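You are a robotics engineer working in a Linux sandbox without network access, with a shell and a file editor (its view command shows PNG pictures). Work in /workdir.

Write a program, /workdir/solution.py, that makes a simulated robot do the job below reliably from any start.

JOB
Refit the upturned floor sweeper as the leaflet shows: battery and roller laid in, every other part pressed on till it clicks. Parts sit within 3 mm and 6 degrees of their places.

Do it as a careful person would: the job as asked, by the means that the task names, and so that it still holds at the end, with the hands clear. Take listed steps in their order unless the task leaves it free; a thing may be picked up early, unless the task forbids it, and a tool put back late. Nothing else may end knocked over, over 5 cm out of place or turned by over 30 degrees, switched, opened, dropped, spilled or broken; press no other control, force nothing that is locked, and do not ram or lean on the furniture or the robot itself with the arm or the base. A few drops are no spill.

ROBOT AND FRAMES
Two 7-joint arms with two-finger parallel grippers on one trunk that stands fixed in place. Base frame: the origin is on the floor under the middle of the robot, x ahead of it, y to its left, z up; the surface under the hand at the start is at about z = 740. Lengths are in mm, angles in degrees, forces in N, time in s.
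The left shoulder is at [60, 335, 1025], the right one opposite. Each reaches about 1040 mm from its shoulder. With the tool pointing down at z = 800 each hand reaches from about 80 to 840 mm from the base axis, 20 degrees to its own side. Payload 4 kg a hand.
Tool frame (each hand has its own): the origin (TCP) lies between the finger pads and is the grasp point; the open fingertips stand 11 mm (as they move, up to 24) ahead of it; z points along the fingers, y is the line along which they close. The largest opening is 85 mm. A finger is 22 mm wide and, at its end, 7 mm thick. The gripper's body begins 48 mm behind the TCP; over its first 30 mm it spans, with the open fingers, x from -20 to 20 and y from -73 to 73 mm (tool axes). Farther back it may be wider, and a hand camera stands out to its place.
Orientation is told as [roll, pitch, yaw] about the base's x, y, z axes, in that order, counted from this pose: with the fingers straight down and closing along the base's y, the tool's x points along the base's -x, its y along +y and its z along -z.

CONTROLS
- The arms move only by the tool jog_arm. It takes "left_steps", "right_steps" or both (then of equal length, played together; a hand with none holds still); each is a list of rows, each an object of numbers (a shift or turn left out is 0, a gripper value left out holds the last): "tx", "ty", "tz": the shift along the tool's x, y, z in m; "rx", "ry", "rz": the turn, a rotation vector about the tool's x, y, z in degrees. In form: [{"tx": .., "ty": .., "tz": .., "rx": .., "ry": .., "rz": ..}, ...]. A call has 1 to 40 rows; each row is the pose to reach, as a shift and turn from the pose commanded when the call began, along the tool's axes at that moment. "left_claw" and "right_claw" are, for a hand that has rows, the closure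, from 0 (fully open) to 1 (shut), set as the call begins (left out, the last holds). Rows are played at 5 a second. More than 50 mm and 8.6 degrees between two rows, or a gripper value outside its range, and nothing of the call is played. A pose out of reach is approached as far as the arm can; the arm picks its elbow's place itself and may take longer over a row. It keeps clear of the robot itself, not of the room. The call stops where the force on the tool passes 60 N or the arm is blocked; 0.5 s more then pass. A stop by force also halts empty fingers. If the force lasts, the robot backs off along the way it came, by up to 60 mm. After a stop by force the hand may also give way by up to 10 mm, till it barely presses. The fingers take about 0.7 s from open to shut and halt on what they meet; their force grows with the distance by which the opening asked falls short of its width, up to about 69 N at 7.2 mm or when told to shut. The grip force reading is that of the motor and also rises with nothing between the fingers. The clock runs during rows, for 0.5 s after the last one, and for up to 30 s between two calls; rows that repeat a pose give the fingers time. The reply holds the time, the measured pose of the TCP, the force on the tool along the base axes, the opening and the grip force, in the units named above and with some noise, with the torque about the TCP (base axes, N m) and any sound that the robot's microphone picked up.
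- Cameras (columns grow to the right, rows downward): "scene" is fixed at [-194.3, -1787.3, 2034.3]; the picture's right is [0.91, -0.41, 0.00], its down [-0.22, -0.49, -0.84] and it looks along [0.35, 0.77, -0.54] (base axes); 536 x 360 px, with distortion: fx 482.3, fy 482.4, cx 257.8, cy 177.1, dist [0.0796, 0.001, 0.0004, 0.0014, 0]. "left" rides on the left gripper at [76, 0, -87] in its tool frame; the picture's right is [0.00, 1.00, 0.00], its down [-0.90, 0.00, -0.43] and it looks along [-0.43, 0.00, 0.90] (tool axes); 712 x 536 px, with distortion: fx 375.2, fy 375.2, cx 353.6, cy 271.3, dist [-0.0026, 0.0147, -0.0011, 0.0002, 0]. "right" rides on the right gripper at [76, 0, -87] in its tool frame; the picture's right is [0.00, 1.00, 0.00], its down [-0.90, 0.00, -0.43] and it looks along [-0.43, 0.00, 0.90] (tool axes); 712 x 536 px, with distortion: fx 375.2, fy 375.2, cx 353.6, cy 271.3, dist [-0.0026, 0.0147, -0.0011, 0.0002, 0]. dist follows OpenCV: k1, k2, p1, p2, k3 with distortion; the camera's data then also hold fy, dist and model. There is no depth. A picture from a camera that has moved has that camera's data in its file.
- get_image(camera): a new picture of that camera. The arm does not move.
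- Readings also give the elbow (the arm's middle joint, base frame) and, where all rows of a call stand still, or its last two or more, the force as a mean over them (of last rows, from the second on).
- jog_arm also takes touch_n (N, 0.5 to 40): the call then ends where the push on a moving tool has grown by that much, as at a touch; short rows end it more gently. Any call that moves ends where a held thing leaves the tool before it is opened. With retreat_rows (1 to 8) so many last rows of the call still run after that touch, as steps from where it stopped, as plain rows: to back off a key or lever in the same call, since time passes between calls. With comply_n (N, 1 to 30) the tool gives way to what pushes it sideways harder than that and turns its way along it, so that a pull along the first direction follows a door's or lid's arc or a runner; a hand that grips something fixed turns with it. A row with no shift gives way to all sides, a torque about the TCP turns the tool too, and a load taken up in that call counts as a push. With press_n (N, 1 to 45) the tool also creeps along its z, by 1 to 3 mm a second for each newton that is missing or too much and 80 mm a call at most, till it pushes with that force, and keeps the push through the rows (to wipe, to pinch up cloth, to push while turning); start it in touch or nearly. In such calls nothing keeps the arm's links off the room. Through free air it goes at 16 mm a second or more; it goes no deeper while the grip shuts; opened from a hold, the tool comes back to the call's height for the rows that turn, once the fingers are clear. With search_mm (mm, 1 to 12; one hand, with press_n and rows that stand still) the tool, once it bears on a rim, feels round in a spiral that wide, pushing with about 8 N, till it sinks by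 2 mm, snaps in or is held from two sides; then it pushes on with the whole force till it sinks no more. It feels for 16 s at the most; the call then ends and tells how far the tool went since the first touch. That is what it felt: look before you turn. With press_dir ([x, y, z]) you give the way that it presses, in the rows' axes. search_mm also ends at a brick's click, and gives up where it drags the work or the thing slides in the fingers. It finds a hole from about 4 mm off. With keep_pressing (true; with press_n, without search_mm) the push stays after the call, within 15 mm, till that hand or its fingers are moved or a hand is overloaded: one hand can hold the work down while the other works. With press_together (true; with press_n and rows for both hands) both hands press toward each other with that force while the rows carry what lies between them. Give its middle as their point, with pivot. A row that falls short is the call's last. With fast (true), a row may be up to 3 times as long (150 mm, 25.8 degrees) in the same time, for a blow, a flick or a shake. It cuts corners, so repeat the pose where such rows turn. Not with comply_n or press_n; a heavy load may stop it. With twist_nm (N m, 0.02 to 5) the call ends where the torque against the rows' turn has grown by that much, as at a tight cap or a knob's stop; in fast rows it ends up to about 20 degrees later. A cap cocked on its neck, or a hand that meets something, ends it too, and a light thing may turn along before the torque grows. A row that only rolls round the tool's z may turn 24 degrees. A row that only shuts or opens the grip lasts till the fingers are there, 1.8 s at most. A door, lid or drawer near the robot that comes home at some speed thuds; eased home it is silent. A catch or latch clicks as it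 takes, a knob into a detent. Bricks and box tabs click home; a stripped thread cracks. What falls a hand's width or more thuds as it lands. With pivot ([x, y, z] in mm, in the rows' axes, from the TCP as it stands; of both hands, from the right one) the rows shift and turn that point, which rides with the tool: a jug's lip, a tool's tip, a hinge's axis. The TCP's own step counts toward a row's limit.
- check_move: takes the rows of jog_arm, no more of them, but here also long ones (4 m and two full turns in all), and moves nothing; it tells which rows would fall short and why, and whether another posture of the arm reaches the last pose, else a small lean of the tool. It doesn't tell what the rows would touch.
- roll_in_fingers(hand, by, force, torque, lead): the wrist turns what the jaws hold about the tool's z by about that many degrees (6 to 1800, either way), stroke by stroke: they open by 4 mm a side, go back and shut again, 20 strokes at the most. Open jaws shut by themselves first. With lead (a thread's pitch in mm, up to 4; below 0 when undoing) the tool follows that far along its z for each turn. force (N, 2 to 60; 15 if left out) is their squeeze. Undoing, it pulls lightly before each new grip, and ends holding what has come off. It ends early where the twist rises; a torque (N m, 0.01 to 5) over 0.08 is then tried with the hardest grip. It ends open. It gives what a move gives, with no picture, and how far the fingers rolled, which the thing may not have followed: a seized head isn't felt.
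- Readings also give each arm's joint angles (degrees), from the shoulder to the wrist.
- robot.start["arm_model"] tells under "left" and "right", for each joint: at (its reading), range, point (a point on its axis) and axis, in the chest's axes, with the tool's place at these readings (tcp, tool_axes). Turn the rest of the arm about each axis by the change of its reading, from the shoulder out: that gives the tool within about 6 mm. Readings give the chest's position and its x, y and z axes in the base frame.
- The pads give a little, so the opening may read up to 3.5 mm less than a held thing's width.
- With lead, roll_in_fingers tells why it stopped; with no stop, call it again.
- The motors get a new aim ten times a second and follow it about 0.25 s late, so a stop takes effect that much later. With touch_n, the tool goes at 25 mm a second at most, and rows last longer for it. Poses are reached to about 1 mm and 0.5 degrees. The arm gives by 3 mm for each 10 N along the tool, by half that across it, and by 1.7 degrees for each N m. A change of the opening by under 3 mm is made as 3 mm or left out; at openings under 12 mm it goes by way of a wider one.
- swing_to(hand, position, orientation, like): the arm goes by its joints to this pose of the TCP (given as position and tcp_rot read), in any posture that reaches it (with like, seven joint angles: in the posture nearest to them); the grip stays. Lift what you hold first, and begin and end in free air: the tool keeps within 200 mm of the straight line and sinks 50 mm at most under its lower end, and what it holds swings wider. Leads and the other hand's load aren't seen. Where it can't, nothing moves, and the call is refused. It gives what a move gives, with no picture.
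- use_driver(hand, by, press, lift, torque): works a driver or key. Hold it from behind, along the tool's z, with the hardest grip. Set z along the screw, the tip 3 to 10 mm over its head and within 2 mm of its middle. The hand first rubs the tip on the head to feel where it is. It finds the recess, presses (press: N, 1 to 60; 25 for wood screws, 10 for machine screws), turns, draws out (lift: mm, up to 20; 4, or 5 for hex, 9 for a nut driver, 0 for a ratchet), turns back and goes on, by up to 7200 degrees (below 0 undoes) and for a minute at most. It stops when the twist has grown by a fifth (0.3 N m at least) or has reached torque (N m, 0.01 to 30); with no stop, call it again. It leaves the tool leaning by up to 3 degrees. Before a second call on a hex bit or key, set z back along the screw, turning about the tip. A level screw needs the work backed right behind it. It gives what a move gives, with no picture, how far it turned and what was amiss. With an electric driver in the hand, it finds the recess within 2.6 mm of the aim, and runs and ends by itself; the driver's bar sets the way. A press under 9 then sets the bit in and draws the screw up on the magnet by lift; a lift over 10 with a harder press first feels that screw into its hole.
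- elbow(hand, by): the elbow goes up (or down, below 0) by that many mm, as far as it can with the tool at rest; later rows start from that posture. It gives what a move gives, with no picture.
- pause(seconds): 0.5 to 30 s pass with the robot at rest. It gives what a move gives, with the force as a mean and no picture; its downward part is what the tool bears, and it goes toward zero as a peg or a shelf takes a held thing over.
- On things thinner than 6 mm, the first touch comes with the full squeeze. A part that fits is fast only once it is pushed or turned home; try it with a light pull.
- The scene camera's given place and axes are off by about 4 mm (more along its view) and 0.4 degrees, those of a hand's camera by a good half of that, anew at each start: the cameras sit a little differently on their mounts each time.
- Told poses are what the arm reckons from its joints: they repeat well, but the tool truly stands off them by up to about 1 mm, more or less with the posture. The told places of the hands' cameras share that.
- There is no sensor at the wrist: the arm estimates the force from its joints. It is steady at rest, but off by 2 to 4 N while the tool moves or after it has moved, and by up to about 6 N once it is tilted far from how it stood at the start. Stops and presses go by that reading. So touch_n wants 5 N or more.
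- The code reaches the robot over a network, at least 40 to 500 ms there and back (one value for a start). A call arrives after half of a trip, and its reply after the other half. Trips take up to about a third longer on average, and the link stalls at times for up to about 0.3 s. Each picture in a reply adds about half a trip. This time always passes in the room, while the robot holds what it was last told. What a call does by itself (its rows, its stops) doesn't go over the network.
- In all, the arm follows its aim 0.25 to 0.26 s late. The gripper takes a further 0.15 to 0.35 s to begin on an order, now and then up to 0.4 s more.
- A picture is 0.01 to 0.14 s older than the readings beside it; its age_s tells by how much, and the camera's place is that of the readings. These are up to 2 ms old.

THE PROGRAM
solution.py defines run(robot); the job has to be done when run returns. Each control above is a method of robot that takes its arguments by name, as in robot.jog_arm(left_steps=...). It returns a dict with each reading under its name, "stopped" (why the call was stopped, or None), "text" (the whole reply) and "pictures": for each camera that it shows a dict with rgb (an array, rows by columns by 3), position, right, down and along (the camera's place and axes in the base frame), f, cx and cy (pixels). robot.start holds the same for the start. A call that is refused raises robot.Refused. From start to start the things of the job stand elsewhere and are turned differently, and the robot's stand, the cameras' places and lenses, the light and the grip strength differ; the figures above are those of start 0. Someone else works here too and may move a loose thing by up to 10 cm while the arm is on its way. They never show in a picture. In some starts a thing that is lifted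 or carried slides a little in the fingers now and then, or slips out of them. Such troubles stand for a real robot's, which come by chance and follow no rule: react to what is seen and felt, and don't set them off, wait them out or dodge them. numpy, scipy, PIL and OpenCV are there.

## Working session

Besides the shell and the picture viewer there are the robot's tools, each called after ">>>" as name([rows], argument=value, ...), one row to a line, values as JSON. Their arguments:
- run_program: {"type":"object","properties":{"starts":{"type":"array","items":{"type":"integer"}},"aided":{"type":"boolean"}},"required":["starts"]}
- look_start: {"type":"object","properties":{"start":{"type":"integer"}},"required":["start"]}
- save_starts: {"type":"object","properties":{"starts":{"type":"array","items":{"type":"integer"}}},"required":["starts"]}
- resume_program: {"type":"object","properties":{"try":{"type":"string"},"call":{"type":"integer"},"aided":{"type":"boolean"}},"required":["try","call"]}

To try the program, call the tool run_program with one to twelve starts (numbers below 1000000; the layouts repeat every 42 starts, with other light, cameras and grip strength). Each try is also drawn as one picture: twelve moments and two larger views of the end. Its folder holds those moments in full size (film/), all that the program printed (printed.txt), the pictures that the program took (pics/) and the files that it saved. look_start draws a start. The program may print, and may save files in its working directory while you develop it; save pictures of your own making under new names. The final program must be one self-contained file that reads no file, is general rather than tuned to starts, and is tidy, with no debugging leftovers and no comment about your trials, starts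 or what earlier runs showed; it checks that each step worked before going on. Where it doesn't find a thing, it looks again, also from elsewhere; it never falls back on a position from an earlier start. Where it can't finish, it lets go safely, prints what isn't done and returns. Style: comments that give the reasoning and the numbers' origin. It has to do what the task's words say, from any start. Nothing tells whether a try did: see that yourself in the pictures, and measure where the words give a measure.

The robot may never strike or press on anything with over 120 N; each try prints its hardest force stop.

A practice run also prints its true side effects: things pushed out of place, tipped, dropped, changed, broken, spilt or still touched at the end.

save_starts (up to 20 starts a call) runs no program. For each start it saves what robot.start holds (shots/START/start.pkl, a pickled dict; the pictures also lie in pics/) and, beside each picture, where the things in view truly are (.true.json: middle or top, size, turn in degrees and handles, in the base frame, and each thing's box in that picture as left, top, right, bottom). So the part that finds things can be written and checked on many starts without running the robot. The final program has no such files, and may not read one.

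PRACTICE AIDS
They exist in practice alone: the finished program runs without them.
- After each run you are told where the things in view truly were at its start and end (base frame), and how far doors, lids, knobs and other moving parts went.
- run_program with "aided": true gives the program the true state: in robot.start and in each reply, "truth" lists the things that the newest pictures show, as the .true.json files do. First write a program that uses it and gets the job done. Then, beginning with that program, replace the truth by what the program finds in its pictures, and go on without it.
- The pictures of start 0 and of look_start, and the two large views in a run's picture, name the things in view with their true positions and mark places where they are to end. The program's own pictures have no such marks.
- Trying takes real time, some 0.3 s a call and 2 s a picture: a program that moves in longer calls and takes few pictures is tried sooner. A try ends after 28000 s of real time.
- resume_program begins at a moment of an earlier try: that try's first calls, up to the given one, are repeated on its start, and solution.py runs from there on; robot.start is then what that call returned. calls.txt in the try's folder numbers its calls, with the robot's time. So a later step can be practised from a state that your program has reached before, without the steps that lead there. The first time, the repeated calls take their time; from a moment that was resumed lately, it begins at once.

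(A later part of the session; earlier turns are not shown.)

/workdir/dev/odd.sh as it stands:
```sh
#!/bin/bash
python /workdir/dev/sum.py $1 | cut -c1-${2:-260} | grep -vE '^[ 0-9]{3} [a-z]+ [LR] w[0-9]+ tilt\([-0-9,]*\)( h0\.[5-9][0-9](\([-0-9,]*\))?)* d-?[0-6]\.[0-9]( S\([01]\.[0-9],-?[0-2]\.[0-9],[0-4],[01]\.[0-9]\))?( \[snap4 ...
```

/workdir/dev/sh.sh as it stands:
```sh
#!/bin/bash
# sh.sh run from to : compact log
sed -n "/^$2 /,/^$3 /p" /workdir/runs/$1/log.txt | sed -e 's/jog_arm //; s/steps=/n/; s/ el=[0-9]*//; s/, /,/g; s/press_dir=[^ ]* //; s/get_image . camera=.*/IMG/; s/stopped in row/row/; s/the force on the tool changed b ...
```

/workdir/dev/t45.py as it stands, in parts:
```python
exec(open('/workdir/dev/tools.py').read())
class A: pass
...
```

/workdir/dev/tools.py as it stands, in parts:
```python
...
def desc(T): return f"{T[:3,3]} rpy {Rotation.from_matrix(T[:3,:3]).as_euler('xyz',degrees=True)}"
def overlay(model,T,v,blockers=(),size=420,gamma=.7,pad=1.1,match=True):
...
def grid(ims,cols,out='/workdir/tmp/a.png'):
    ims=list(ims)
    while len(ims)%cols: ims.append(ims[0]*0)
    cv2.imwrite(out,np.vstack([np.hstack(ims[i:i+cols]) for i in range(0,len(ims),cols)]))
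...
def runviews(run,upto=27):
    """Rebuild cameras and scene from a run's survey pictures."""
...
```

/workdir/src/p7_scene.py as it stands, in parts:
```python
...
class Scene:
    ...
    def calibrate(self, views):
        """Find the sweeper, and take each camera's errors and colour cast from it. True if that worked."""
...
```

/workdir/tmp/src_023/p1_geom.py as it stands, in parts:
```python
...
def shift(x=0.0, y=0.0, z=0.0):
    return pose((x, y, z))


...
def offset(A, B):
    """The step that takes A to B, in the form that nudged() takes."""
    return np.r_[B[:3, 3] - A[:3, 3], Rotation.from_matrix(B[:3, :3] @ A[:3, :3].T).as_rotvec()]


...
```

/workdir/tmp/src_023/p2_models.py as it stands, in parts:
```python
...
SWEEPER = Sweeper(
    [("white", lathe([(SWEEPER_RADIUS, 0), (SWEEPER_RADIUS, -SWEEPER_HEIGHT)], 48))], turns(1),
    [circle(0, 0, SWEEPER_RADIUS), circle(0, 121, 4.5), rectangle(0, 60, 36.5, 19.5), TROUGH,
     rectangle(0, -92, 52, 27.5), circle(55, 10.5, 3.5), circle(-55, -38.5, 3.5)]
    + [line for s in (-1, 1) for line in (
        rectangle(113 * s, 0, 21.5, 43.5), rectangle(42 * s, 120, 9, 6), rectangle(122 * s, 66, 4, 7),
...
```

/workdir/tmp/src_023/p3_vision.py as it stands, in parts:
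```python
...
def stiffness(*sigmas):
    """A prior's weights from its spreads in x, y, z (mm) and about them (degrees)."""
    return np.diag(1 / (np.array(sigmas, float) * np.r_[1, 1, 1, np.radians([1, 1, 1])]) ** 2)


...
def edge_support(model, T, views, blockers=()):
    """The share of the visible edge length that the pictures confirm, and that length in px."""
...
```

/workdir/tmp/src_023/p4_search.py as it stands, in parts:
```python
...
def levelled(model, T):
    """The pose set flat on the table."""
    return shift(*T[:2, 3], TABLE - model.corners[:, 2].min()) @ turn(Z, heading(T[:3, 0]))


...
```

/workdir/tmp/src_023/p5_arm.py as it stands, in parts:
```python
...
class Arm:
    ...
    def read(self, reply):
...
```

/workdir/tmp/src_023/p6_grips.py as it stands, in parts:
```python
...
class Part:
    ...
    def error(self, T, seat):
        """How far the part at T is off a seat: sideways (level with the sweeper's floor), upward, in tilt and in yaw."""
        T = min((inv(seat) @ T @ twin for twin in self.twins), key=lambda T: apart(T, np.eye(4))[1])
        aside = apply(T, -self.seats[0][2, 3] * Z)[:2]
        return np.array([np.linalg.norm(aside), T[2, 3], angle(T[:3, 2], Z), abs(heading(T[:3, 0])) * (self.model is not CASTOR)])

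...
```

>>> run_program(starts=[99,100,101,102,103,104,105,106,107,108,109,110], aided=true)

```text
start 99: the program ran to its end; ended at 823 s after 309 calls; force stops 0; side effects: none; picture: runs/025_start99/film.png
truly, at the start (base frame, mm): floor sweeper middle [508.0, 10.0, 775.0], turned -90.0 degrees; battery pack middle [633.0, 275.0, 776.0], turned -90.0 degrees; brush roller middle [466.0, 417.0, 773.0], turned 113.0 degrees; battery cover middle [625.0, -229.0, 761.0], turned -88.0 degrees; roller guard middle [550.0, -378.0, 758.0], turned 160.0 degrees; drive unit middle [423.0, 291.0, 779.0], turned -95.0 degrees; side brush middle [541.0, 275.0, 759.0], turned -90.0 degrees; drive unit middle [419.0, -242.0, 779.0], turned 80.0 degrees; side brush middle [534.0, -233.0, 759.0], turned -88.0 degrees; ball castor middle [714.0, 415.0, 757.0], turned -77.0 degrees; guard board middle [525.0, -273.0, 749.0], turned -88.0 degrees; roller board middle [530.0, 310.0, 749.0], turned -90.0 degrees; sweeper leaflet middle [815.0, -1.0, 873.0], turned -84.0 degrees
truly, at the end (base frame, mm): floor sweeper middle [509.0, 11.0, 775.0], turned -90.0 degrees; brush roller middle [495.0, 10.0, 802.0], turned -90.0 degrees; battery cover middle [569.0, 11.0, 814.0], turned -90.0 degrees; roller guard middle [495.0, 10.0, 812.0], turned -90.0 degrees; drive unit middle [508.0, 124.0, 806.0], turned 90.0 degrees; side brush middle [607.0, 101.0, 812.0], turned -89.0 degrees; drive unit middle [509.0, -102.0, 806.0], turned -90.0 degrees; side brush middle [608.0, -79.0, 812.0], turned -89.0 degrees; ball castor middle [630.0, 11.0, 815.0], turned -117.0 degrees; roller board middle [530.0, 310.0, 749.0], turned -90.0 degrees; guard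 board middle [525.0, -273.0, 749.0], turned -88.0 degrees

start 100: the program ran to its end; ended at 643 s after 287 calls; force stops 0; side effects: none; picture: runs/025_start100/film.png
truly, at the start (base frame, mm): floor sweeper middle [563.0, 20.0, 775.0], turned -87.0 degrees; battery pack middle [630.0, 265.0, 776.0], turned -97.0 degrees; brush roller middle [562.0, 422.0, 772.0], turned 58.0 degrees; battery cover middle [650.0, -242.0, 761.0], turned -92.0 degrees; roller guard middle [504.0, -340.0, 759.0], turned -2.0 degrees; drive unit middle [395.0, 284.0, 779.0], turned -145.0 degrees; side brush middle [538.0, 276.0, 759.0], turned -97.0 degrees; drive unit middle [443.0, -235.0, 788.0], turned -2.0 degrees; side brush middle [558.0, -239.0, 759.0], turned -92.0 degrees; ball castor middle [639.0, 361.0, 763.0], turned -97.0 degrees; roller board middle [532.0, 312.0, 749.0], turned -97.0 degrees; guard board middle [546.0, -279.0, 749.0], turned -92.0 degrees; sweeper leaflet middle [838.0, -19.0, 873.0], turned -91.0 degrees
truly, at the end (base frame, mm): floor sweeper middle [566.0, 21.0, 775.0], turned -87.0 degrees; brush roller middle [553.0, 20.0, 802.0], turned -87.0 degrees; battery cover middle [626.0, 24.0, 814.0], turned -87.0 degrees; roller guard middle [552.0, 20.0, 812.0], turned 93.0 degrees; drive unit middle [560.0, 134.0, 806.0], turned 93.0 degrees; side brush middle [660.0, 116.0, 812.0], turned -88.0 degrees; drive unit middle [572.0, -92.0, 806.0], turned -87.0 degrees; side brush middle [669.0, -64.0, 812.0], turned -87.0 degrees; ball castor middle [687.0, 27.0, 815.0], turned -116.0 degrees; roller board middle [532.0, 312.0, 749.0], turned -97.0 degrees; guard board middle [546.0, -279.0, 749.0], turned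 -92.0 degrees

start 101: the program ran to its end; ended at 754 s after 295 calls; force stops 0; side effects: none; picture: runs/025_start101/film.png
truly, at the start (base frame, mm): floor sweeper middle [573.0, -80.0, 775.0], turned -92.0 degrees; battery pack middle [674.0, 161.0, 776.0], turned -97.0 degrees; brush roller middle [539.0, 276.0, 775.0], turned -7.0 degrees; battery cover middle [707.0, -326.0, 761.0], turned -91.0 degrees; roller guard middle [563.0, -426.0, 759.0], turned -1.0 degrees; drive unit middle [445.0, 198.0, 779.0], turned 139.0 degrees; side brush middle [582.0, 172.0, 759.0], turned -97.0 degrees; drive unit middle [473.0, -333.0, 779.0], turned -154.0 degrees; side brush middle [616.0, -324.0, 759.0], turned -91.0 degrees; ball castor middle [687.0, 311.0, 755.0], turned 95.0 degrees; roller board middle [576.0, 208.0, 749.0], turned -97.0 degrees; guard board middle [604.0, -364.0, 749.0], turned -91.0 degrees; sweeper leaflet middle [850.0, -14.0, 873.0], turned -92.0 degrees
truly, at the end (base frame, mm): floor sweeper middle [574.0, -80.0, 775.0], turned -92.0 degrees; brush roller middle [560.0, -79.0, 802.0], turned -92.0 degrees; battery cover middle [634.0, -82.0, 814.0], turned -92.0 degrees; roller guard middle [560.0, -79.0, 812.0], turned 88.0 degrees; drive unit middle [577.0, 33.0, 806.0], turned 88.0 degrees; side brush middle [675.0, 7.0, 812.0], turned -92.0 degrees; drive unit middle [570.0, -193.0, 806.0], turned 88.0 degrees; side brush middle [669.0, -173.0, 812.0], turned -92.0 degrees; ball castor middle [695.0, -84.0, 815.0], turned 5.0 degrees; guard board middle [604.0, -364.0, 749.0], turned -91.0 degrees

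start 102: the program ran to its end; ended at 496 s after 174 calls; force stops 0; side effects: none; picture: runs/025_start102/film.png
truly, at the start (base frame, mm): floor sweeper middle [615.0, -85.0, 775.0], turned -90.0 degrees; battery pack middle [683.0, 175.0, 776.0], turned -90.0 degrees; brush roller middle [481.0, 270.0, 775.0], turned -116.0 degrees; battery cover middle [692.0, -335.0, 761.0], turned -88.0 degrees; roller guard middle [553.0, -442.0, 759.0], turned 2.0 degrees; drive unit middle [462.0, 121.0, 779.0], turned -90.0 degrees; side brush middle [591.0, 175.0, 759.0], turned -90.0 degrees; drive unit middle [462.0, -331.0, 779.0], turned -138.0 degrees; side brush middle [601.0, -338.0, 759.0], turned -88.0 degrees; ball castor middle [797.0, 268.0, 757.0], turned 119.0 degrees; roller board middle [580.0, 210.0, 749.0], turned -90.0 degrees; guard board middle [591.0, -378.0, 749.0], turned -88.0 degrees
truly, at the end (base frame, mm): floor sweeper middle [615.0, -85.0, 775.0], turned -90.0 degrees; brush roller middle [602.0, -85.0, 802.0], turned -90.0 degrees; battery cover middle [675.0, -86.0, 814.0], turned -90.0 degrees; roller guard middle [813.0, -409.0, 748.0], turned 76.0 degrees; drive unit middle [451.0, 59.0, 770.0], turned -99.0 degrees; side brush middle [591.0, 173.0, 759.0], turned -99.0 degrees; drive unit middle [462.0, -331.0, 779.0], turned -138.0 degrees; side brush middle [601.0, -338.0, 759.0], turned -88.0 degrees; ball castor middle [797.0, 268.0, 757.0], turned 119.0 degrees; guard board middle [591.0, -378.0, 749.0], turned -88.0 degrees; sweeper leaflet middle [889.0, -52.0, 873.0], turned -90.0 degrees
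Not done: the roller guard would not go into its place. Still to be fitted: roller guard, drive unit, drive unit, ball castor, side brush, side brush.

start 103: the program ran to its end; ended at 646 s after 298 calls; force stops 0; side effects: none; picture: runs/025_start103/film.png
truly, at the start (base frame, mm): floor sweeper middle [540.0, -40.0, 775.0], turned -95.0 degrees; battery pack middle [623.0, 208.0, 776.0], turned -89.0 degrees; brush roller middle [519.0, 330.0, 775.0], turned -137.0 degrees; battery cover middle [629.0, -284.0, 761.0], turned -87.0 degrees; roller guard middle [416.0, -416.0, 759.0], turned -74.0 degrees; drive unit middle [408.0, 210.0, 779.0], turned -88.0 degrees; side brush middle [531.0, 207.0, 759.0], turned -89.0 degrees; drive unit middle [633.0, -411.0, 779.0], turned -40.0 degrees; side brush middle [538.0, -289.0, 759.0], turned -87.0 degrees; ball castor middle [619.0, 305.0, 763.0], turned -89.0 degrees; guard board middle [529.0, -330.0, 749.0], turned -87.0 degrees; roller board middle [520.0, 242.0, 749.0], turned -89.0 degrees
truly, at the end (base frame, mm): floor sweeper middle [542.0, -40.0, 775.0], turned -95.0 degrees; brush roller middle [529.0, -39.0, 802.0], turned -95.0 degrees; battery cover middle [602.0, -45.0, 814.0], turned -95.0 degrees; roller guard middle [529.0, -39.0, 812.0], turned 85.0 degrees; drive unit middle [553.0, 73.0, 806.0], turned 85.0 degrees; side brush middle [649.0, 41.0, 812.0], turned -95.0 degrees; drive unit middle [532.0, -152.0, 806.0], turned 85.0 degrees; side brush middle [633.0, -138.0, 812.0], turned -95.0 degrees; ball castor middle [663.0, -51.0, 815.0], turned -109.0 degrees; guard board middle [529.0, -330.0, 749.0], turned -87.0 degrees; roller board middle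 [520.0, 242.0, 749.0], turned -89.0 degrees

start 104: the program ran to its end; ended at 667 s after 286 calls; force stops 0; side effects: none; picture: runs/025_start104/film.png
truly, at the start (base frame, mm): floor sweeper middle [542.0, 13.0, 775.0], turned -89.0 degrees; battery pack middle [623.0, 276.0, 776.0], turned -92.0 degrees; brush roller middle [450.0, 518.0, 757.0], turned 178.0 degrees; battery cover middle [736.0, -240.0, 749.0], turned 173.0 degrees; roller guard middle [502.0, -331.0, 759.0], turned -2.0 degrees; drive unit middle [391.0, 314.0, 779.0], turned -149.0 degrees; side brush middle [531.0, 279.0, 759.0], turned -92.0 degrees; drive unit middle [441.0, -226.0, 788.0], turned -2.0 degrees; side brush middle [556.0, -231.0, 759.0], turned -92.0 degrees; ball castor middle [683.0, 366.0, 755.0], turned 21.0 degrees; guard board middle [544.0, -270.0, 749.0], turned -92.0 degrees; roller board middle [522.0, 314.0, 749.0], turned -92.0 degrees
truly, at the end (base frame, mm): floor sweeper middle [543.0, 13.0, 775.0], turned -89.0 degrees; brush roller middle [528.0, 12.0, 802.0], turned -89.0 degrees; battery cover middle [603.0, 14.0, 814.0], turned -89.0 degrees; roller guard middle [529.0, 13.0, 812.0], turned 91.0 degrees; drive unit middle [541.0, 126.0, 806.0], turned 91.0 degrees; side brush middle [640.0, 104.0, 812.0], turned -89.0 degrees; drive unit middle [544.0, -100.0, 806.0], turned -89.0 degrees; side brush middle [643.0, -76.0, 812.0], turned -89.0 degrees; ball castor middle [664.0, 14.0, 815.0], turned -64.0 degrees; roller board middle [521.0, 314.0, 749.0], turned -92.0 degrees; guard board middle [544.0, -270.0, 749.0], turned -92.0 degrees
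truly, parts that move: pizza box right front ear turns from 90 (shut) to 0 (open) degrees: -0 at the start, -0 to -0 on the way, -0 at the end

start 105: the program ran to its end; ended at 714 s after 316 calls; force stops 0; side effects: none; picture: runs/025_start105/film.png
truly, at the start (base frame, mm): floor sweeper middle [585.0, -39.0, 775.0], turned -84.0 degrees; battery pack middle [677.0, 216.0, 776.0], turned -88.0 degrees; brush roller middle [525.0, 307.0, 775.0], turned 2.0 degrees; battery cover middle [744.0, -278.0, 749.0], turned 90.0 degrees; roller guard middle [536.0, -391.0, 759.0], turned 2.0 degrees; drive unit middle [438.0, 191.0, 779.0], turned -118.0 degrees; side brush middle [585.0, 212.0, 759.0], turned -88.0 degrees; drive unit middle [438.0, -304.0, 779.0], turned 122.0 degrees; side brush middle [582.0, -287.0, 759.0], turned -88.0 degrees; ball castor middle [744.0, 413.0, 757.0], turned -7.0 degrees; guard board middle [573.0, -327.0, 749.0], turned -88.0 degrees; roller board middle [572.0, 247.0, 749.0], turned -88.0 degrees
truly, at the end (base frame, mm): floor sweeper middle [588.0, -40.0, 775.0], turned -85.0 degrees; brush roller middle [574.0, -42.0, 802.0], turned -85.0 degrees; battery cover middle [648.0, -34.0, 814.0], turned 95.0 degrees; roller guard middle [574.0, -41.0, 812.0], turned 95.0 degrees; drive unit middle [578.0, 73.0, 806.0], turned -85.0 degrees; side brush middle [678.0, 59.0, 812.0], turned -84.0 degrees; drive unit middle [599.0, -152.0, 806.0], turned 95.0 degrees; side brush middle [695.0, -120.0, 812.0], turned -85.0 degrees; ball castor middle [709.0, -28.0, 815.0], turned -75.0 degrees; guard board middle [573.0, -327.0, 749.0], turned -87.0 degrees; roller board middle [572.0, 247.0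, 749.0], turned -88.0 degrees

start 106: the program ran to its end; ended at 728 s after 312 calls; force stops 0; side effects: none; picture: runs/025_start106/film.png
truly, at the start (base frame, mm): floor sweeper middle [543.0, 111.0, 775.0], turned -90.0 degrees; battery pack middle [625.0, 390.0, 776.0], turned -85.0 degrees; brush roller middle [523.0, 466.0, 775.0], turned 1.0 degrees; battery cover middle [654.0, -133.0, 761.0], turned -90.0 degrees; roller guard middle [512.0, -234.0, 759.0], turned 0.0 degrees; drive unit middle [390.0, 321.0, 779.0], turned -131.0 degrees; side brush middle [533.0, 381.0, 759.0], turned -85.0 degrees; drive unit middle [415.0, -153.0, 779.0], turned 171.0 degrees; side brush middle [563.0, -133.0, 759.0], turned -90.0 degrees; ball castor middle [687.0, 514.0, 759.0], turned -118.0 degrees; roller board middle [519.0, 415.0, 749.0], turned -85.0 degrees; guard board middle [552.0, -173.0, 749.0], turned -90.0 degrees; sweeper leaflet middle [841.0, 215.0, 873.0], turned -97.0 degrees
truly, at the end (base frame, mm): floor sweeper middle [543.0, 111.0, 775.0], turned -90.0 degrees; brush roller middle [529.0, 110.0, 802.0], turned -90.0 degrees; battery cover middle [603.0, 111.0, 814.0], turned -90.0 degrees; roller guard middle [529.0, 111.0, 812.0], turned 90.0 degrees; drive unit middle [544.0, 224.0, 806.0], turned -90.0 degrees; side brush middle [642.0, 200.0, 812.0], turned -91.0 degrees; drive unit middle [543.0, -2.0, 806.0], turned -90.0 degrees; side brush middle [642.0, 21.0, 812.0], turned -90.0 degrees; ball castor middle [664.0, 110.0, 815.0], turned -135.0 degrees; roller board middle [519.0, 415.0, 749.0], turned -85.0 degrees

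start 107: the program ran to its end; ended at 686 s after 303 calls; force stops 0; side effects: none; picture: runs/025_start107/film.png
truly, at the start (base frame, mm): floor sweeper middle [509.0, 79.0, 775.0], turned -91.0 degrees; battery pack middle [617.0, 316.0, 776.0], turned -90.0 degrees; brush roller middle [532.0, 440.0, 775.0], turned -43.0 degrees; battery cover middle [628.0, -175.0, 761.0], turned -87.0 degrees; roller guard middle [541.0, -326.0, 757.0], turned -18.0 degrees; drive unit middle [401.0, 303.0, 779.0], turned -21.0 degrees; side brush middle [525.0, 316.0, 759.0], turned -90.0 degrees; drive unit middle [421.0, -184.0, 788.0], turned 3.0 degrees; side brush middle [537.0, -179.0, 759.0], turned -87.0 degrees; ball castor middle [672.0, 525.0, 757.0], turned 110.0 degrees; roller board middle [514.0, 351.0, 749.0], turned -90.0 degrees; guard board middle [528.0, -219.0, 749.0], turned -87.0 degrees
truly, at the end (base frame, mm): floor sweeper middle [509.0, 80.0, 775.0], turned -91.0 degrees; brush roller middle [495.0, 80.0, 802.0], turned -91.0 degrees; battery cover middle [569.0, 79.0, 814.0], turned -91.0 degrees; roller guard middle [495.0, 80.0, 812.0], turned 89.0 degrees; drive unit middle [511.0, 193.0, 806.0], turned -91.0 degrees; side brush middle [609.0, 168.0, 812.0], turned -91.0 degrees; drive unit middle [507.0, -33.0, 806.0], turned -91.0 degrees; side brush middle [606.0, -12.0, 812.0], turned -91.0 degrees; ball castor middle [630.0, 78.0, 815.0], turned -149.0 degrees; roller board middle [514.0, 351.0, 749.0], turned -90.0 degrees; guard board middle [528.0, -219.0, 749.0], turned -87.0 degrees

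start 108: the program ran to its end; ended at 717 s after 299 calls; force stops 0; side effects: none; picture: runs/025_start108/film.png
truly, at the start (base frame, mm): floor sweeper middle [579.0, 15.0, 775.0], turned -91.0 degrees; battery pack middle [665.0, 272.0, 776.0], turned -87.0 degrees; brush roller middle [512.0, 361.0, 775.0], turned 3.0 degrees; battery cover middle [687.0, -215.0, 761.0], turned -89.0 degrees; roller guard middle [546.0, -318.0, 759.0], turned 1.0 degrees; drive unit middle [423.0, 265.0, 779.0], turned 163.0 degrees; side brush middle [573.0, 267.0, 759.0], turned -87.0 degrees; drive unit middle [480.0, -217.0, 788.0], turned 1.0 degrees; side brush middle [595.0, -216.0, 759.0], turned -89.0 degrees; ball castor middle [667.0, 480.0, 757.0], turned 137.0 degrees; guard board middle [585.0, -256.0, 749.0], turned -89.0 degrees; roller board middle [560.0, 301.0, 749.0], turned -87.0 degrees
truly, at the end (base frame, mm): floor sweeper middle [583.0, 15.0, 775.0], turned -91.0 degrees; brush roller middle [569.0, 15.0, 802.0], turned -91.0 degrees; battery cover middle [643.0, 13.0, 814.0], turned -92.0 degrees; roller guard middle [569.0, 15.0, 812.0], turned 89.0 degrees; drive unit middle [586.0, 128.0, 806.0], turned 89.0 degrees; side brush middle [684.0, 102.0, 812.0], turned -92.0 degrees; drive unit middle [580.0, -98.0, 806.0], turned -91.0 degrees; side brush middle [680.0, -77.0, 812.0], turned -91.0 degrees; ball castor middle [704.0, 12.0, 815.0], turned -109.0 degrees; roller board middle [560.0, 301.0, 749.0], turned -87.0 degrees; guard board middle [585.0, -256.0, 749.0], turned -89.0 degrees

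start 109: the program ran to its end; ended at 742 s after 321 calls; force stops 0; side effects: none; picture: runs/025_start109/film.png
truly, at the start (base frame, mm): floor sweeper middle [535.0, -30.0, 775.0], turned -90.0 degrees; battery pack middle [633.0, 225.0, 776.0], turned -90.0 degrees; brush roller middle [476.0, 375.0, 772.0], turned -90.0 degrees; battery cover middle [627.0, -272.0, 761.0], turned -89.0 degrees; roller guard middle [486.0, -376.0, 759.0], turned 1.0 degrees; drive unit middle [397.0, 177.0, 779.0], turned -148.0 degrees; side brush middle [541.0, 225.0, 759.0], turned -90.0 degrees; drive unit middle [432.0, -293.0, 779.0], turned 104.0 degrees; side brush middle [535.0, -273.0, 759.0], turned -89.0 degrees; ball castor middle [597.0, 433.0, 757.0], turned 127.0 degrees; roller board middle [530.0, 260.0, 749.0], turned -90.0 degrees; guard board middle [525.0, -313.0, 749.0], turned -89.0 degrees; sweeper leaflet middle [842.0, 18.0, 873.0], turned -81.0 degrees
truly, at the end (base frame, mm): floor sweeper middle [541.0, -31.0, 775.0], turned -91.0 degrees; brush roller middle [527.0, -30.0, 802.0], turned -91.0 degrees; battery cover middle [601.0, -32.0, 814.0], turned -91.0 degrees; roller guard middle [527.0, -30.0, 812.0], turned 89.0 degrees; drive unit middle [543.0, 82.0, 806.0], turned -91.0 degrees; side brush middle [641.0, 58.0, 812.0], turned -91.0 degrees; drive unit middle [538.0, -144.0, 806.0], turned -91.0 degrees; side brush middle [638.0, -122.0, 812.0], turned -91.0 degrees; ball castor middle [662.0, -33.0, 815.0], turned -148.0 degrees; guard board middle [525.0, -313.0, 749.0], turned -89.0 degrees; roller board middle [530.0, 260.0, 749.0], turned -90.0 degrees

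start 110: the program ran to its end; ended at 665 s after 298 calls; force stops 0; side effects: none; picture: runs/025_start110/film.png
truly, at the start (base frame, mm): floor sweeper middle [552.0, 48.0, 775.0], turned -92.0 degrees; battery pack middle [621.0, 338.0, 776.0], turned -87.0 degrees; brush roller middle [451.0, 468.0, 774.0], turned -118.0 degrees; battery cover middle [625.0, -188.0, 761.0], turned -90.0 degrees; roller guard middle [483.0, -291.0, 759.0], turned 0.0 degrees; drive unit middle [394.0, 296.0, 779.0], turned -120.0 degrees; side brush middle [529.0, 333.0, 759.0], turned -87.0 degrees; drive unit middle [396.0, -194.0, 779.0], turned -141.0 degrees; side brush middle [533.0, -189.0, 759.0], turned -90.0 degrees; ball castor middle [613.0, 434.0, 763.0], turned -87.0 degrees; roller board middle [517.0, 367.0, 749.0], turned -87.0 degrees; guard board middle [523.0, -229.0, 749.0], turned -90.0 degrees
truly, at the end (base frame, mm): floor sweeper middle [552.0, 48.0, 775.0], turned -92.0 degrees; brush roller middle [538.0, 48.0, 802.0], turned -92.0 degrees; battery cover middle [612.0, 46.0, 814.0], turned -92.0 degrees; roller guard middle [538.0, 48.0, 812.0], turned 88.0 degrees; drive unit middle [555.0, 161.0, 806.0], turned 88.0 degrees; side brush middle [653.0, 135.0, 812.0], turned -92.0 degrees; drive unit middle [549.0, -65.0, 806.0], turned -92.0 degrees; side brush middle [648.0, -45.0, 812.0], turned -92.0 degrees; ball castor middle [673.0, 44.0, 815.0], turned -106.0 degrees; roller board middle [517.0, 367.0, 749.0], turned -87.0 degrees; guard board middle [523.0, -229.0, 749.0], turned -90.0 degrees
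```

```bash
cd /workdir; dev/odd.sh 025 330 | grep -v '^ f(None'
```

```text
== 025_start100 
193 ballcas L w34 tilt(0,-3) h0.66 d14.0 h0.64 d14.0 STOP( it sank and bears again, or is held from two) s1.8 S(1.0,1.7,4,0.0) [snap45] S(0.1,-0.0,0,0.0)
== 025_start101 
 48 battecov R w11 tilt(-0,0) h0.70 d2.3 S(0.5,3.2,2,0.1) [snap45] S(0.3,0.0,0,0.0)
125 driveuni R w61 tilt(-0,-30) !127:the drive unit is not where it was f(drive unit 0.72 )
== 025_start102 Not done: the roller guard would not go into its place. Still to be fitted: roller guard, drive unit, drive unit, ball castor, side brush, side brush.
 26 batte L w30 tilt(-0,14) !29:the battery is not where it was f(battery 0.61 ) f(battery 0.61 )
 84 rolle L w33 tilt(-2,0) STOP( the held thing left the tool; the commanded ) !91:the roller slipped out of the fingers f(roller 0.62 ) f(side brush 0.56 ) f(drive unit 0.63 ) f(roller 0.60 ) f(side brush 0.59 )
136 rollegua R w57 tilt(0,0) sw0.37 f(sweeper 0.35 ) f(sweeper 0.29 ) !148:the sweeper is not where it was REACH !150:the right arm did not get through: None REACH !151:the right arm did not get through: None REACH !152:the right arm did not get through: None REACH !153:the right arm did not get through: None REACH !154:the righ
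== 025_start103 
201 ballcas L w34 tilt(-0,13) h0.60 h0.55 d11.5 h0.56 d11.8 STOP( it sank and bears again, or is held from two) s0.5 S(0.3,1.3,3,0.0) [snap45] S(0.2,-0.0,0,0.0)
== 025_start104 
 26 batte L w30 tilt(-0,0) !29:the battery is not where it was f(battery 0.86 )
== 025_start105 
125 driveuni L w61 tilt(0,-30) d15.9
221 ballcas L w34 tilt(-0,-30) !223:the ball castor lies otherwise than planned
== 025_start106 
168 driveuni R w61 tilt(-0,30) d11.0
211 ballcas L w34 tilt(0,-0) h0.66 d13.9 h0.63 d14.1 STOP( it sank and bears again, or is held from two) s2.0 S(1.2,1.9,4,0.0) [snap45] S(0.2,-0.0,0,0.0)
== 025_start107 
 73 rolle L w33 tilt(-1,0) !76:the roller is not where it was f(roller 0.76 )
== 025_start108 
169 driveuni L w20 tilt(0,-60) h0.63 d0.9 S(0.8,2.0,5,0.0) [snap45] S(1.0,0.0,0,0.1)
205 ballcas L w34 tilt(-0,-30) !208:the ball castor is not where it was f(ball castor 0.71 )
== 025_start109 
132 driveuni L w20 tilt(-2,-60) h0.64 d32.2 h0.66 d1.0 S(1.1,0.8,2,0.0) [snap45] S(0.9,0.0,0,0.1)
169 driveuni R w61 tilt(0,-30) STOP( the held thing left the tool; the commanded ) !176:the drive unit slipped out of the fingers f(drive unit 0.75 )
== 025_start110 
 26 batte L w30 tilt(-0,-1) !29:the battery is not where it was f(battery 0.78 )
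146 driveuni L w20 tilt(0,-60) h0.65 d1.2 S(1.1,1.4,5,0.1) [snap45] S(0.9,0.0,0,0.1)
== 025_start99 
175 driveuni R w20 tilt(0,45) h0.68(1,-0,-2,1,-0,-0) d1.1 S(0.8,0.8,0,0.2) [snap45] S(0.9,0.0,0,0.1) !205:no grip leads the ball castor to its seat f(ball castor 0.68 )
```

```bash
cd /workdir && grep '^#' runs/025_start102/log.txt | head -16 | cut -c1-150; dev/sh.sh 025_start102 84 152 200 | grep -v IMG | sed -e "s/left hand out of reach,approached as far as the arm can/OOR/; s/(1 is at the shoulder)//" | grep -E "^#|^9[01] |^14[0-9] |^15" | cut -c1-230 | head -60
```

```text
# found None 0.76 <[590.7, -379.9, 740.0] [0.0, 0.0, -88.3]>
# found None 0.54 <[578.6, 209.0, 740.0] [0.0, 0.0, 90.2]>
# found None 0.68 <[892.2, -54.2, 740.0] [0.0, 0.0, 90.1]> 0.39 <[295.0, -382.7, 740.0] [0.0, 0.0, -90.1]>
# found roller guard 0.84 <[552.6, -443.1, 758.8] [-0.1, -0.2, 1.7]>
# found roller 0.66 <[480.1, 269.5, 777.7] [-2.6, -0.4, 64.4]>
# found side brush 0.76 <[589.7, -339.8, 758.8] [0.3, -0.8, 31.5]>
# found side brush 0.61 <[579.4, 175.1, 759.5] [0.4, -0.9, 29.7]>
# found battery 0.62 <[682.0, 175.6, 756.6] [-0.5, 0.4, -89.6]>
# found drive unit 0.70 <[450.2, -304.0, 779.5] [151.7, -89.7, -40.3]> 0.63 <[452.4, 92.2, 775.8] [-3.4, -88.0, -103.1]>
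# found drive unit 0.63 <[452.4, 92.2, 775.8] [-1.3, -88.0, -105.2]> 0.48 <[687.4, -336.3, 761.4] [-0.1, 13.5, -178.2]>
# found battery cover 0.76 <[691.1, -336.8, 759.7] [0.2, -0.5, -88.5]>
# found ball castor 0.64 <[800.2, 267.4, 760.1] [154.2, 37.2, -69.6]>
# found side brush 0.61 <[579.4, 175.1, 759.6] [0.4, -0.9, 29.7]>
# state battery [262.8, -11.4, 0.7, 0.7] False
# route battery left 30.00 <[683.5, 175.2, 810.8] [-0.4, 14.5, -179.7]> <[675.4, -87.5, 768.0] [0.0, 0.0, -90.4]>
# refit battery 0.20 <[672.1, 182.6, 757.1] [-0.6, 2.8, -86.7]> [12.2, 3.8]
# sweeper 0.83 <[615.7,-86.8,810.3] [-0.1,-0.2,-90.3]> [0.3,0.2]
# refit battery cover 0.80 <[675.5,-86.9,810.3] [-0.1,-0.1,-90.3]> [0.3,0.1]
# state battery cover [0.3,0.0,0.0,0.0] True
# state roller [378.4,-26.2,2.5,24.9] False
# route roller left 33.40 <[477.4,271.1,797.7] [-2.5,0.1,64.8]> <[601.7,-86.7,813.0] [0.0,0.0,-90.3]>
# refit roller 0.76 <[477.3,270.7,776.3] [-0.3,0.1,-115.6]> [1.1,2.9]
90 l n1 claw=1.00 p=[477.2,270.3,799.0] r=[0.1,-0.2,64.2] F=[0.3,1.2,4.8] w=33.2 j=[11,35,4,110,-3,34,111]
91 l n16 p=[530.5,118.6,857.9] r=[0.2,-0.1,75.2] F=[-0.7,2.7,1.6] w=0.0 j=[29,39,8,88,-6,54,85] STOP row 7 (left hand): the held thing left the tool; the commanded pose is now the measured one {'stopp
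# TROUBLE the roller slipped out of the fingers
# found roller 0.62 <[536.6,151.4,777.4] [63.9,-0.4,81.2]> 0.31 <[603.0,-83.6,806.5] [8.4,-0.6,-90.6]>
# found side brush 0.56 <[579.1,174.7,757.3] [2.5,-3.5,142.2]> 0.20 <[615.7,15.7,802.9] [-78.4,-9.9,175.2]>
# found drive unit 0.63 <[450.8,58.7,741.8] [0.4,0.9,81.0]> 0.44 <[614.6,27.6,776.4] [1.4,-1.1,-89.5]>
# found roller 0.60 <[536.6,151.5,777.8] [-11.0,0.4,81.5]> 0.32 <[602.9,-83.3,806.2] [45.4,-0.5,-90.5]>
# found side brush 0.59 <[579.4,174.8,757.6] [1.8,-1.5,142.4]> 0.22 <[569.4,186.1,792.8] [-116.7,18.1,-149.0]>
# state roller [244.4,-25.0,60.1,8.3] False
# route roller left 33.40 <[536.5,151.4,797.4] [0.1,0.1,81.4]> <[581.0,411.0,756.7] [-30.0,0.0,0.0]>
# refit roller 0.75 <[533.6,150.0,776.9] [-61.0,-0.0,-98.7]> [3.2,0.9]
# down [0.1,0.4,-6.2]
# state roller [502.2,-43.1,30.1,90.7] False
# route roller left 33.40 <[580.9,421.6,777.9] [30.1,0.0,-179.6]> <[600.5,-87.3,813.0] [0.0,0.0,-90.3]>
# refit roller 0.77 <[579.9,411.7,760.2] [-31.3,-0.2,0.3]> [2.0,1.2]
# sweeper 0.70 <[612.4,-85.8,812.0] [0.3,-0.1,-90.3]> [3.3,0.3]
# sweeper 0.80 <[615.3,-86.2,809.4] [-0.1,-0.1,-90.4]> [3.0,0.2]
# held 0.36 0.64 [0.1,2.8,1.4,4.2,-0.6,0.1]
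# error [1.4,1.4,-2.6,-0.4,4.2,-0.3]
# sweeper 0.74 <[612.8,-85.6,812.3] [0.2,0.0,-90.3]> [2.4,0.2]
# sweeper 0.80 <[615.2,-86.2,809.2] [-0.1,-0.1,-90.4]> [2.7,0.2]
# held 0.65 0.65 [-0.0,-0.0,-0.4,0.8,0.1,-0.1]
# error [0.4,0.5,-0.1,-0.2,0.8,0.0]
# miss [-0.4,-0.5,-0.0]
# miss [-0.4,-0.5,-0.0]
# miss [0.5,0.7,0.0]
# miss [-0.7,-0.8,-0.0]
# down [-0.5,-0.6,-0.2]
# sweeper 0.83 <[612.5,-85.9,812.2] [0.3,-0.0,-90.2]> [2.2,0.3]
# sweeper 0.82 <[615.1,-86.2,809.4] [-0.1,-0.1,-90.4]> [2.7,0.2]
# refit roller 0.75 <[599.1,-86.5,804.7] [0.5,0.5,-90.1]> [1.0,0.6]
# state roller [0.9,0.6,0.6,0.1] False
# state roller guard [360.2,-51.2,0.2,88.1] False
# route roller guard right 57 <[552.6,-443.0,781.5] [0.1,0.2,-178.3]> <[598.5,-85.8,810.0] [0.0,0.0,-90.2]>
# refit roller guard 0.86 <[552.6,-442.7,758.3] [0.2,-0.1,1.7]> [0.6,0.3]
140 r n5 claw=0.09 p=[552.5,-443.4,811.6] r=[0.0,0.0,-178.4] F=[1.1,-0.3,-0.1] w=77.3 j=[-29,45,-27,92,25,49,-6]
141 r n8 touch_n=10 p=[552.4,-442.3,780.2] r=[-0.1,0.5,-178.3] F=[0.5,0.3,-0.4] w=77.3 j=[-28,48,-25,93,27,45,-7]
142 r n1 claw=1.00 p=[552.7,-442.3,780.7] r=[-0.1,0.5,-178.3] F=[-0.1,0.0,0.0] w=56.7 j=[-28,48,-26,93,27,45,-7]
143 r n16 p=[599.8,-86.1,854.3] r=[-0.3,0.3,-90.0] F=[-0.7,0.6,-1.0] w=56.7 j=[4,56,-47,68,39,71,41]
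144 l n22 p=[449.6,-10.1,969.5] r=[-30.6,-27.1,12.7] F=[-2.5,2.9,1.0] w=84.8 j=[47,14,6,122,-5,4,138]
# sweeper 0.37 <[612.3,-86.6,809.6] [1.8,-0.7,-90.1]> [0.9,1.9]
# found sweeper 0.35 <[612.6,-82.7,810.0] [0.0,0.0,-92.6]>
147 r n3 p=[599.2,-85.4,914.6] r=[-0.3,0.3,-89.9] F=[0.0,0.3,-2.4] w=56.7 j=[4,53,-49,63,38,79,43]
# found sweeper 0.29 <[611.2,-81.6,810.0] [0.0,0.0,-93.4]>
# TROUBLE the sweeper is not where it was
149 l n22 p=[379.7,480.3,1079.5] r=[-0.1,0.2,90.1] F=[0.1,1.5,-0.6] w=84.8 j=[-4,6,24,95,-3,80,119]
150 r n24 p=[787.1,-387.6,801.7] r=[-0.2,0.4,-114.9] F=[0.7,0.1,-0.9] w=56.7 j=[-6,83,-38,4,38,95,68] {'right hand out of reach,approached as far as the arm can': 'row 19 (row 19: joint 4 at its end (
# TROUBLE the right arm did not get through: None
151 r n7 p=[788.8,-389.0,800.9] r=[0.1,0.5,-114.0] F=[0.2,0.0,-1.3] w=56.7 j=[-5,84,-38,1,38,95,70] {'right hand out of reach,approached as far as the arm can': 'row 2 (row 2: joint 4 at its end (1 is
# TROUBLE the right arm did not get through: None
152 r n7 p=[790.4,-390.5,800.1] r=[0.4,0.3,-113.2] F=[0.4,0.6,-1.5] w=56.7 j=[-5,84,-38,1,38,95,71] {'right hand out of reach,approached as far as the arm can': 'row 2 (row 2: joint 4 at its end (1 is
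```

View /workdir/runs/025_start102/film.png

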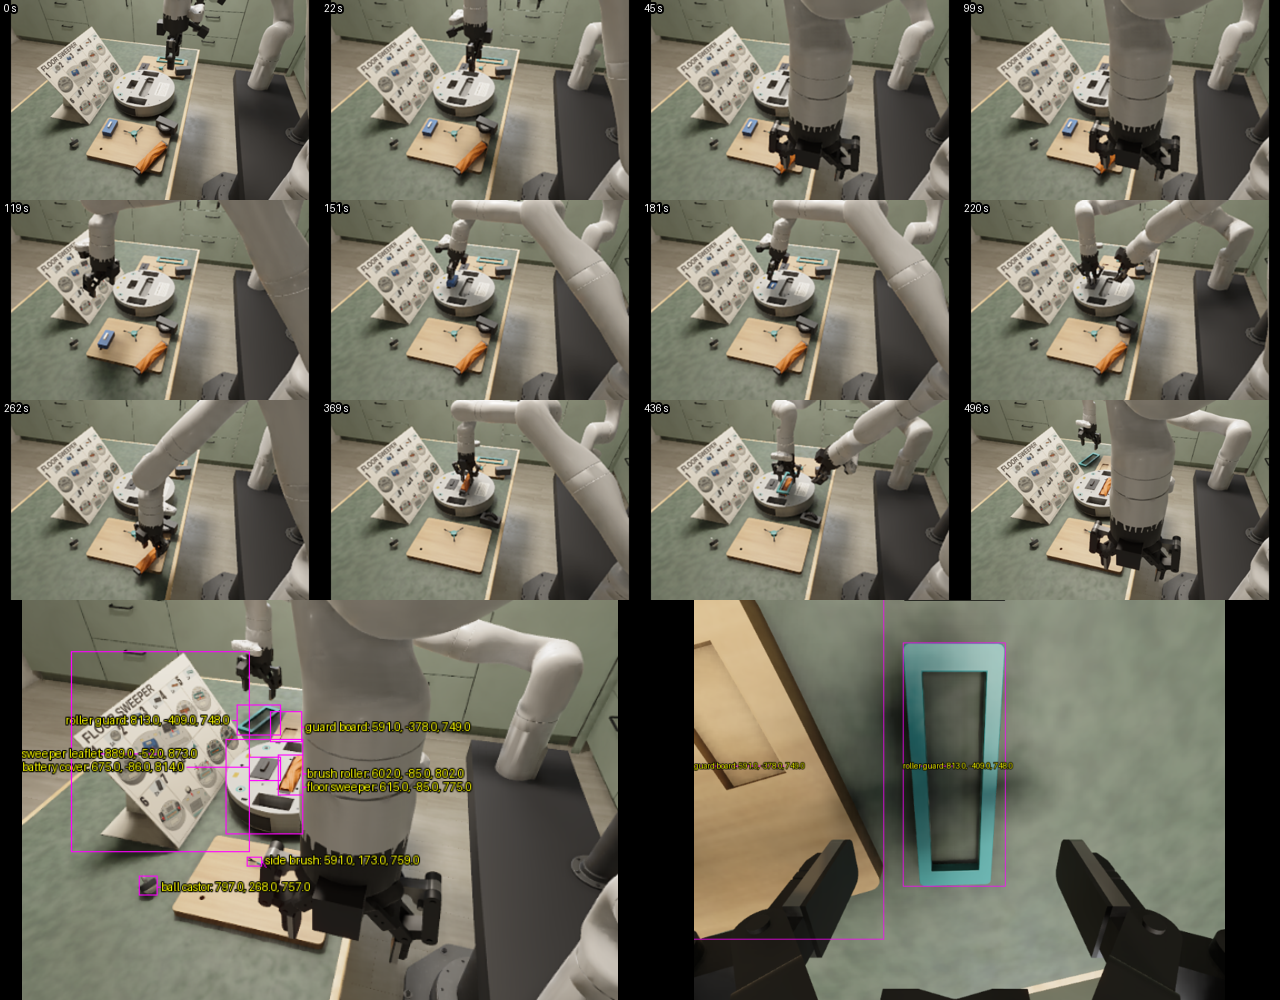

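```bash
cd /workdir && cat dev/tools.py | head -60; cat > dev/t46.py <<'E'
# calibration quality per run
exec(open('/workdir/dev/tools.py').read())
for d in sorted(glob.glob('/workdir/runs/'+sys.argv[1]+'*')):
    run=d.split('/')[-1]
    V,sc,tr,sv=runviews(run); T=sc.sweeper.pose
    print(run,desc(T),[t['centre'] for t in tr if t['name']=='floor sweeper'])
    for c in dict.fromkeys(v.camera for v in sv):
        print('  ',(offset(np.eye(4),c.error)*(1,1,1,57.3,57.3,57.3)).round(2),[(round(float(s[0]),2),int(s[1])) for s in (edge_support(SWEEPER,T,[v]) for v in sv if v.camera is c)])
E
OMP_NUM_THREADS=1 python dev/t46.py 025_start10[12]
```

```text
import glob,pickle,time,sys,json
for _f in sorted(glob.glob('/workdir/src/p*.py')): exec(compile(open(_f).read(),_f,'exec'))
np.set_printoptions(precision=2,suppress=True,linewidth=160)
def tool_of(d,h): return pose(d[h+'_position'],Rotation.from_euler('xyz',d[h+'_tcp_rot'],degrees=True).as_matrix())@DOWN
STARTS=(2,3,5,7,10,13,14,17,22,27,29,30)
def survey(s,keep=None):
    d=pickle.load(open(f'/workdir/runs/010_start{s}/survey.pkl','rb'))
    cams={h:Camera(p,t) for h,p,t,w,_ in d[:2]}
    V=[View(p,cams[h],w) for i,(h,p,t,w,_) in enumerate(d) if keep is None or i in keep]
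    truth={(x['name'],tuple(x['centre'])):x for e in d for x in (e[4] or [])}
    return V,list(truth.values()),cams
def desc(T): return f"{T[:3,3]} rpy {Rotation.from_matrix(T[:3,:3]).as_euler('xyz',degrees=True)}"
def overlay(model,T,v,blockers=(),size=420,gamma=.7,pad=1.1,match=True):
    c=v.pixels(apply(T,model.middle[None]))[0]; dist=np.linalg.norm(apply(T,model.middle)-v.frame[:3,3])
    r=model.radius*pad*v.focal[0]/dist+6; k=size/2/r
    A=np.array([[k,0,size/2-k*c[0]],[0,k,size/2-k*c[1]]])
    im=cv2.warpAffine((255*(v.rgb[...,::-1]/255)**gamma).astype(np.uint8),A,(size,size),flags=cv2.INTER_CUBIC)
    for o in outlines(model,T,[v],blockers):
        o.match(T,2.5); px=v.pixels(apply(T,o.points))*k+A[:,2]
        for p,s,g in zip(px,o.strength,o.gap):
            col=(0,255,0) if s>.4 and abs(g)<.7 else (0,220,255) if s>.4 and abs(g)<1.5 else (0,0,255)
            cv2.circle(im,tuple(int(x) for x in p*16),16,col,-1,cv2.LINE_AA,4)
    return im
def grid(ims,cols,out='/workdir/tmp/a.png'):
    ims=list(ims)
    while len(ims)%cols: ims.append(ims[0]*0)
    cv2.imwrite(out,np.vstack([np.hstack(ims[i:i+cols]) for i in range(0,len(ims),cols)]))
def note(*a): pass

class FakeRobot:
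    pass
def runviews(run,upto=27):
    """Rebuild cameras and scene from a run's survey pictures."""
    import re,os
    s=int(run.split('start')[1])%42
    lines=open(f'/workdir/runs/{run}/log.txt').read().splitlines()
    widths={};w={'l':85,'r':85};tools={};last={}
    for l in lines:
        m=re.match(r'(\d+) (\w+) (\w) ',l)
        if not m: continue
        k=re.search(r' p=(\[.*?\]) r=(\[.*?\]) .* w=([\d.]+)',l)
        if k: w[m[3]]=float(k[3]); last[m[3]]=pose(eval(k[1]),Rotation.from_euler('xyz',eval(k[2]),degrees=True).as_matrix())@DOWN
        if m[2]=='get_image': widths[int(m[1])]=w[m[3]]; tools[int(m[1])]=last.get(m[3])
    cams={};V={};truth={}
    st=pickle.load(open(f'/workdir/runs/{run}/start.pkl','rb')) if os.path.exists(f'/workdir/runs/{run}/start.pkl') else pickle.load(open(f'/workdir/shots/{s}/start.pkl','rb'))
    for h in('left','right'): cams[h]=Camera(st['pictures'][h],tool_of(st,h))
    for n in widths:
        side,p,tr=pickle.load(open(f'/workdir/runs/{run}/v{n}.pkl','rb'))
        V[n]=View(p,cams[side],widths[n]); truth[n]=tr
    sc=Scene(); sv=[View(st['pictures'][h],cams[h],85) for h in cams]+[v for n,v in V.items() if n<upto]
    sc.calibrate(sv)
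    return V,sc,truth,sv
def record(*a,**k): pass
def recs(run): return pickle.load(open(f'/workdir/runs/{run}/rec.pkl','rb'))
def rpy(p,r): return pose(p,Rotation.from_euler('xyz',r,degrees=True).as_matrix())
def rviews(run,k):
    """Views of a record, as they were in the run."""
    st=pickle.load(open(f'/workdir/runs/{run}/start.pkl','rb')); out=[]
    for i,d in enumerate(k['views']):
        side,p,tr=pickle.load(open(f'/workdir/runs/{run}/v{d["n"]}.pkl','rb'))Traceback (most recent call last):
  File "/workdir/dev/t46.py", line 6, in <module>
    print(run,desc(T),[t['centre'] for t in tr if t['name']=='floor sweeper'])
                                                  ~^^^^^^^^
TypeError: 'int' object is not subscriptable
```

```bash
cd /workdir && sed -i "s/\[t\['centre'\] for t in tr if t\['name'\]=='floor sweeper'\]/[t['centre'] for x in tr.values() for t in x or [] if t['name']=='floor sweeper'][:1]/" dev/t46.py; OMP_NUM_THREADS=1 python dev/t46.py 025_start10[12]
```

```text
025_start101 [573.01 -79.82 810.  ] rpy [  0.     0.   -91.62] [[573.0, -80.0, 775.0]]
   [-0.67  0.19 -3.34 -0.26  0.1  -0.33] [(0.77, 2648), (0.85, 436), (0.0, 0), (0.85, 1156), (0.79, 2620), (0.79, 1856), (0.73, 389)]
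   [-0.1   2.52 -2.14 -0.24 -0.14  0.  ] [(0.86, 2677), (0.87, 1997), (0.0, 0), (0.83, 2825), (0.84, 2879), (0.87, 3120), (0.85, 2083)]
025_start102 [615.4  -87.09 810.  ] rpy [  0.     0.   -90.33] [[615.0, -85.0, 775.0]]
   [ 1.42  0.78 -3.46  0.12 -0.35 -0.15] [(0.56, 2045), (0.67, 586), (0.0, 0), (0.41, 1047), (0.75, 2108), (0.59, 1542), (0.62, 133)]
   [ 0.89  2.51  3.56 -0.38 -0.16  0.13] [(0.82, 1873), (0.84, 2231), (0.0, 0), (0.81, 2912), (0.81, 2359), (0.84, 3081), (0.82, 1664)]
```

```bash
cd /workdir && cat > dev/t47.py <<'E'
exec(open('/workdir/dev/tools.py').read())
V,sc,tr,sv=runviews('025_start102'); T0=sc.sweeper.pose; cams=list(dict.fromkeys(v.camera for v in sv)); E=[c.error.copy() for c in cams]
def show(tag,T):
    print(tag,T[:2,3],[((offset(np.eye(4),c.error)*(1,1,1,57.3,57.3,57.3)).round(1).tolist(),round(edge_support(SWEEPER,T,[v for v in sv if v.camera is c])[0],2)) for c in cams])
P=stiffness(30, 30, 0.5, 0.2, 0.2, 10)
T=T0
for i in range(3): T=levelled(SWEEPER,calibrate(SWEEPER,T,sv,P)); show('again',T)
for d in (X,-X,Y,-Y,Z,-Z):
    cams[0].error=shift(*4*d); cams[1].error=E[1]; t=time.time(); show(d,levelled(SWEEPER,calibrate(SWEEPER,T0,sv,P)))
print(time.time()-t)
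cams[0].error,cams[1].error=E
grid([overlay(SWEEPER,T0,v,size=500) for v in (sv[0],sv[4],sv[5],sv[6])],2)
E
OMP_NUM_THREADS=1 python dev/t47.py
```

```text
again [615.4  -87.09] [([1.4, 0.8, -3.5, 0.1, -0.3, -0.2], np.float64(0.62)), ([0.9, 2.5, 3.6, -0.4, -0.2, 0.1], np.float64(0.83))]
again [615.4  -87.09] [([1.4, 0.8, -3.5, 0.1, -0.3, -0.2], np.float64(0.62)), ([0.9, 2.5, 3.6, -0.4, -0.2, 0.1], np.float64(0.83))]
again [615.4  -87.09] [([1.4, 0.8, -3.5, 0.1, -0.3, -0.2], np.float64(0.62)), ([0.9, 2.5, 3.6, -0.4, -0.2, 0.1], np.float64(0.83))]
[1. 0. 0.] [615.4 -87.1] [([1.4, 0.8, -3.5, 0.1, -0.4, -0.2], np.float64(0.62)), ([0.9, 2.5, 3.6, -0.4, -0.2, 0.1], np.float64(0.83))]
[-1. -0. -0.] [615.4  -87.09] [([1.4, 0.8, -3.5, 0.1, -0.3, -0.2], np.float64(0.62)), ([0.9, 2.5, 3.6, -0.4, -0.2, 0.1], np.float64(0.83))]
[0. 1. 0.] [615.4  -87.09] [([1.4, 0.8, -3.5, 0.1, -0.3, -0.2], np.float64(0.62)), ([0.9, 2.5, 3.6, -0.4, -0.2, 0.1], np.float64(0.83))]
[-0. -1. -0.] [615.4  -87.09] [([1.4, 0.8, -3.5, 0.1, -0.3, -0.2], np.float64(0.62)), ([0.9, 2.5, 3.6, -0.4, -0.2, 0.1], np.float64(0.83))]
[0. 0. 1.] [615.4  -87.09] [([1.4, 0.8, -3.5, 0.1, -0.3, -0.2], np.float64(0.62)), ([0.9, 2.5, 3.6, -0.4, -0.2, 0.1], np.float64(0.83))]
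[-0. -0. -1.] [615.4  -87.09] [([1.4, 0.8, -3.5, 0.1, -0.3, -0.2], np.float64(0.62)), ([0.9, 2.5, 3.6, -0.4, -0.2, 0.1], np.float64(0.83))]
0.5403213500976562
```

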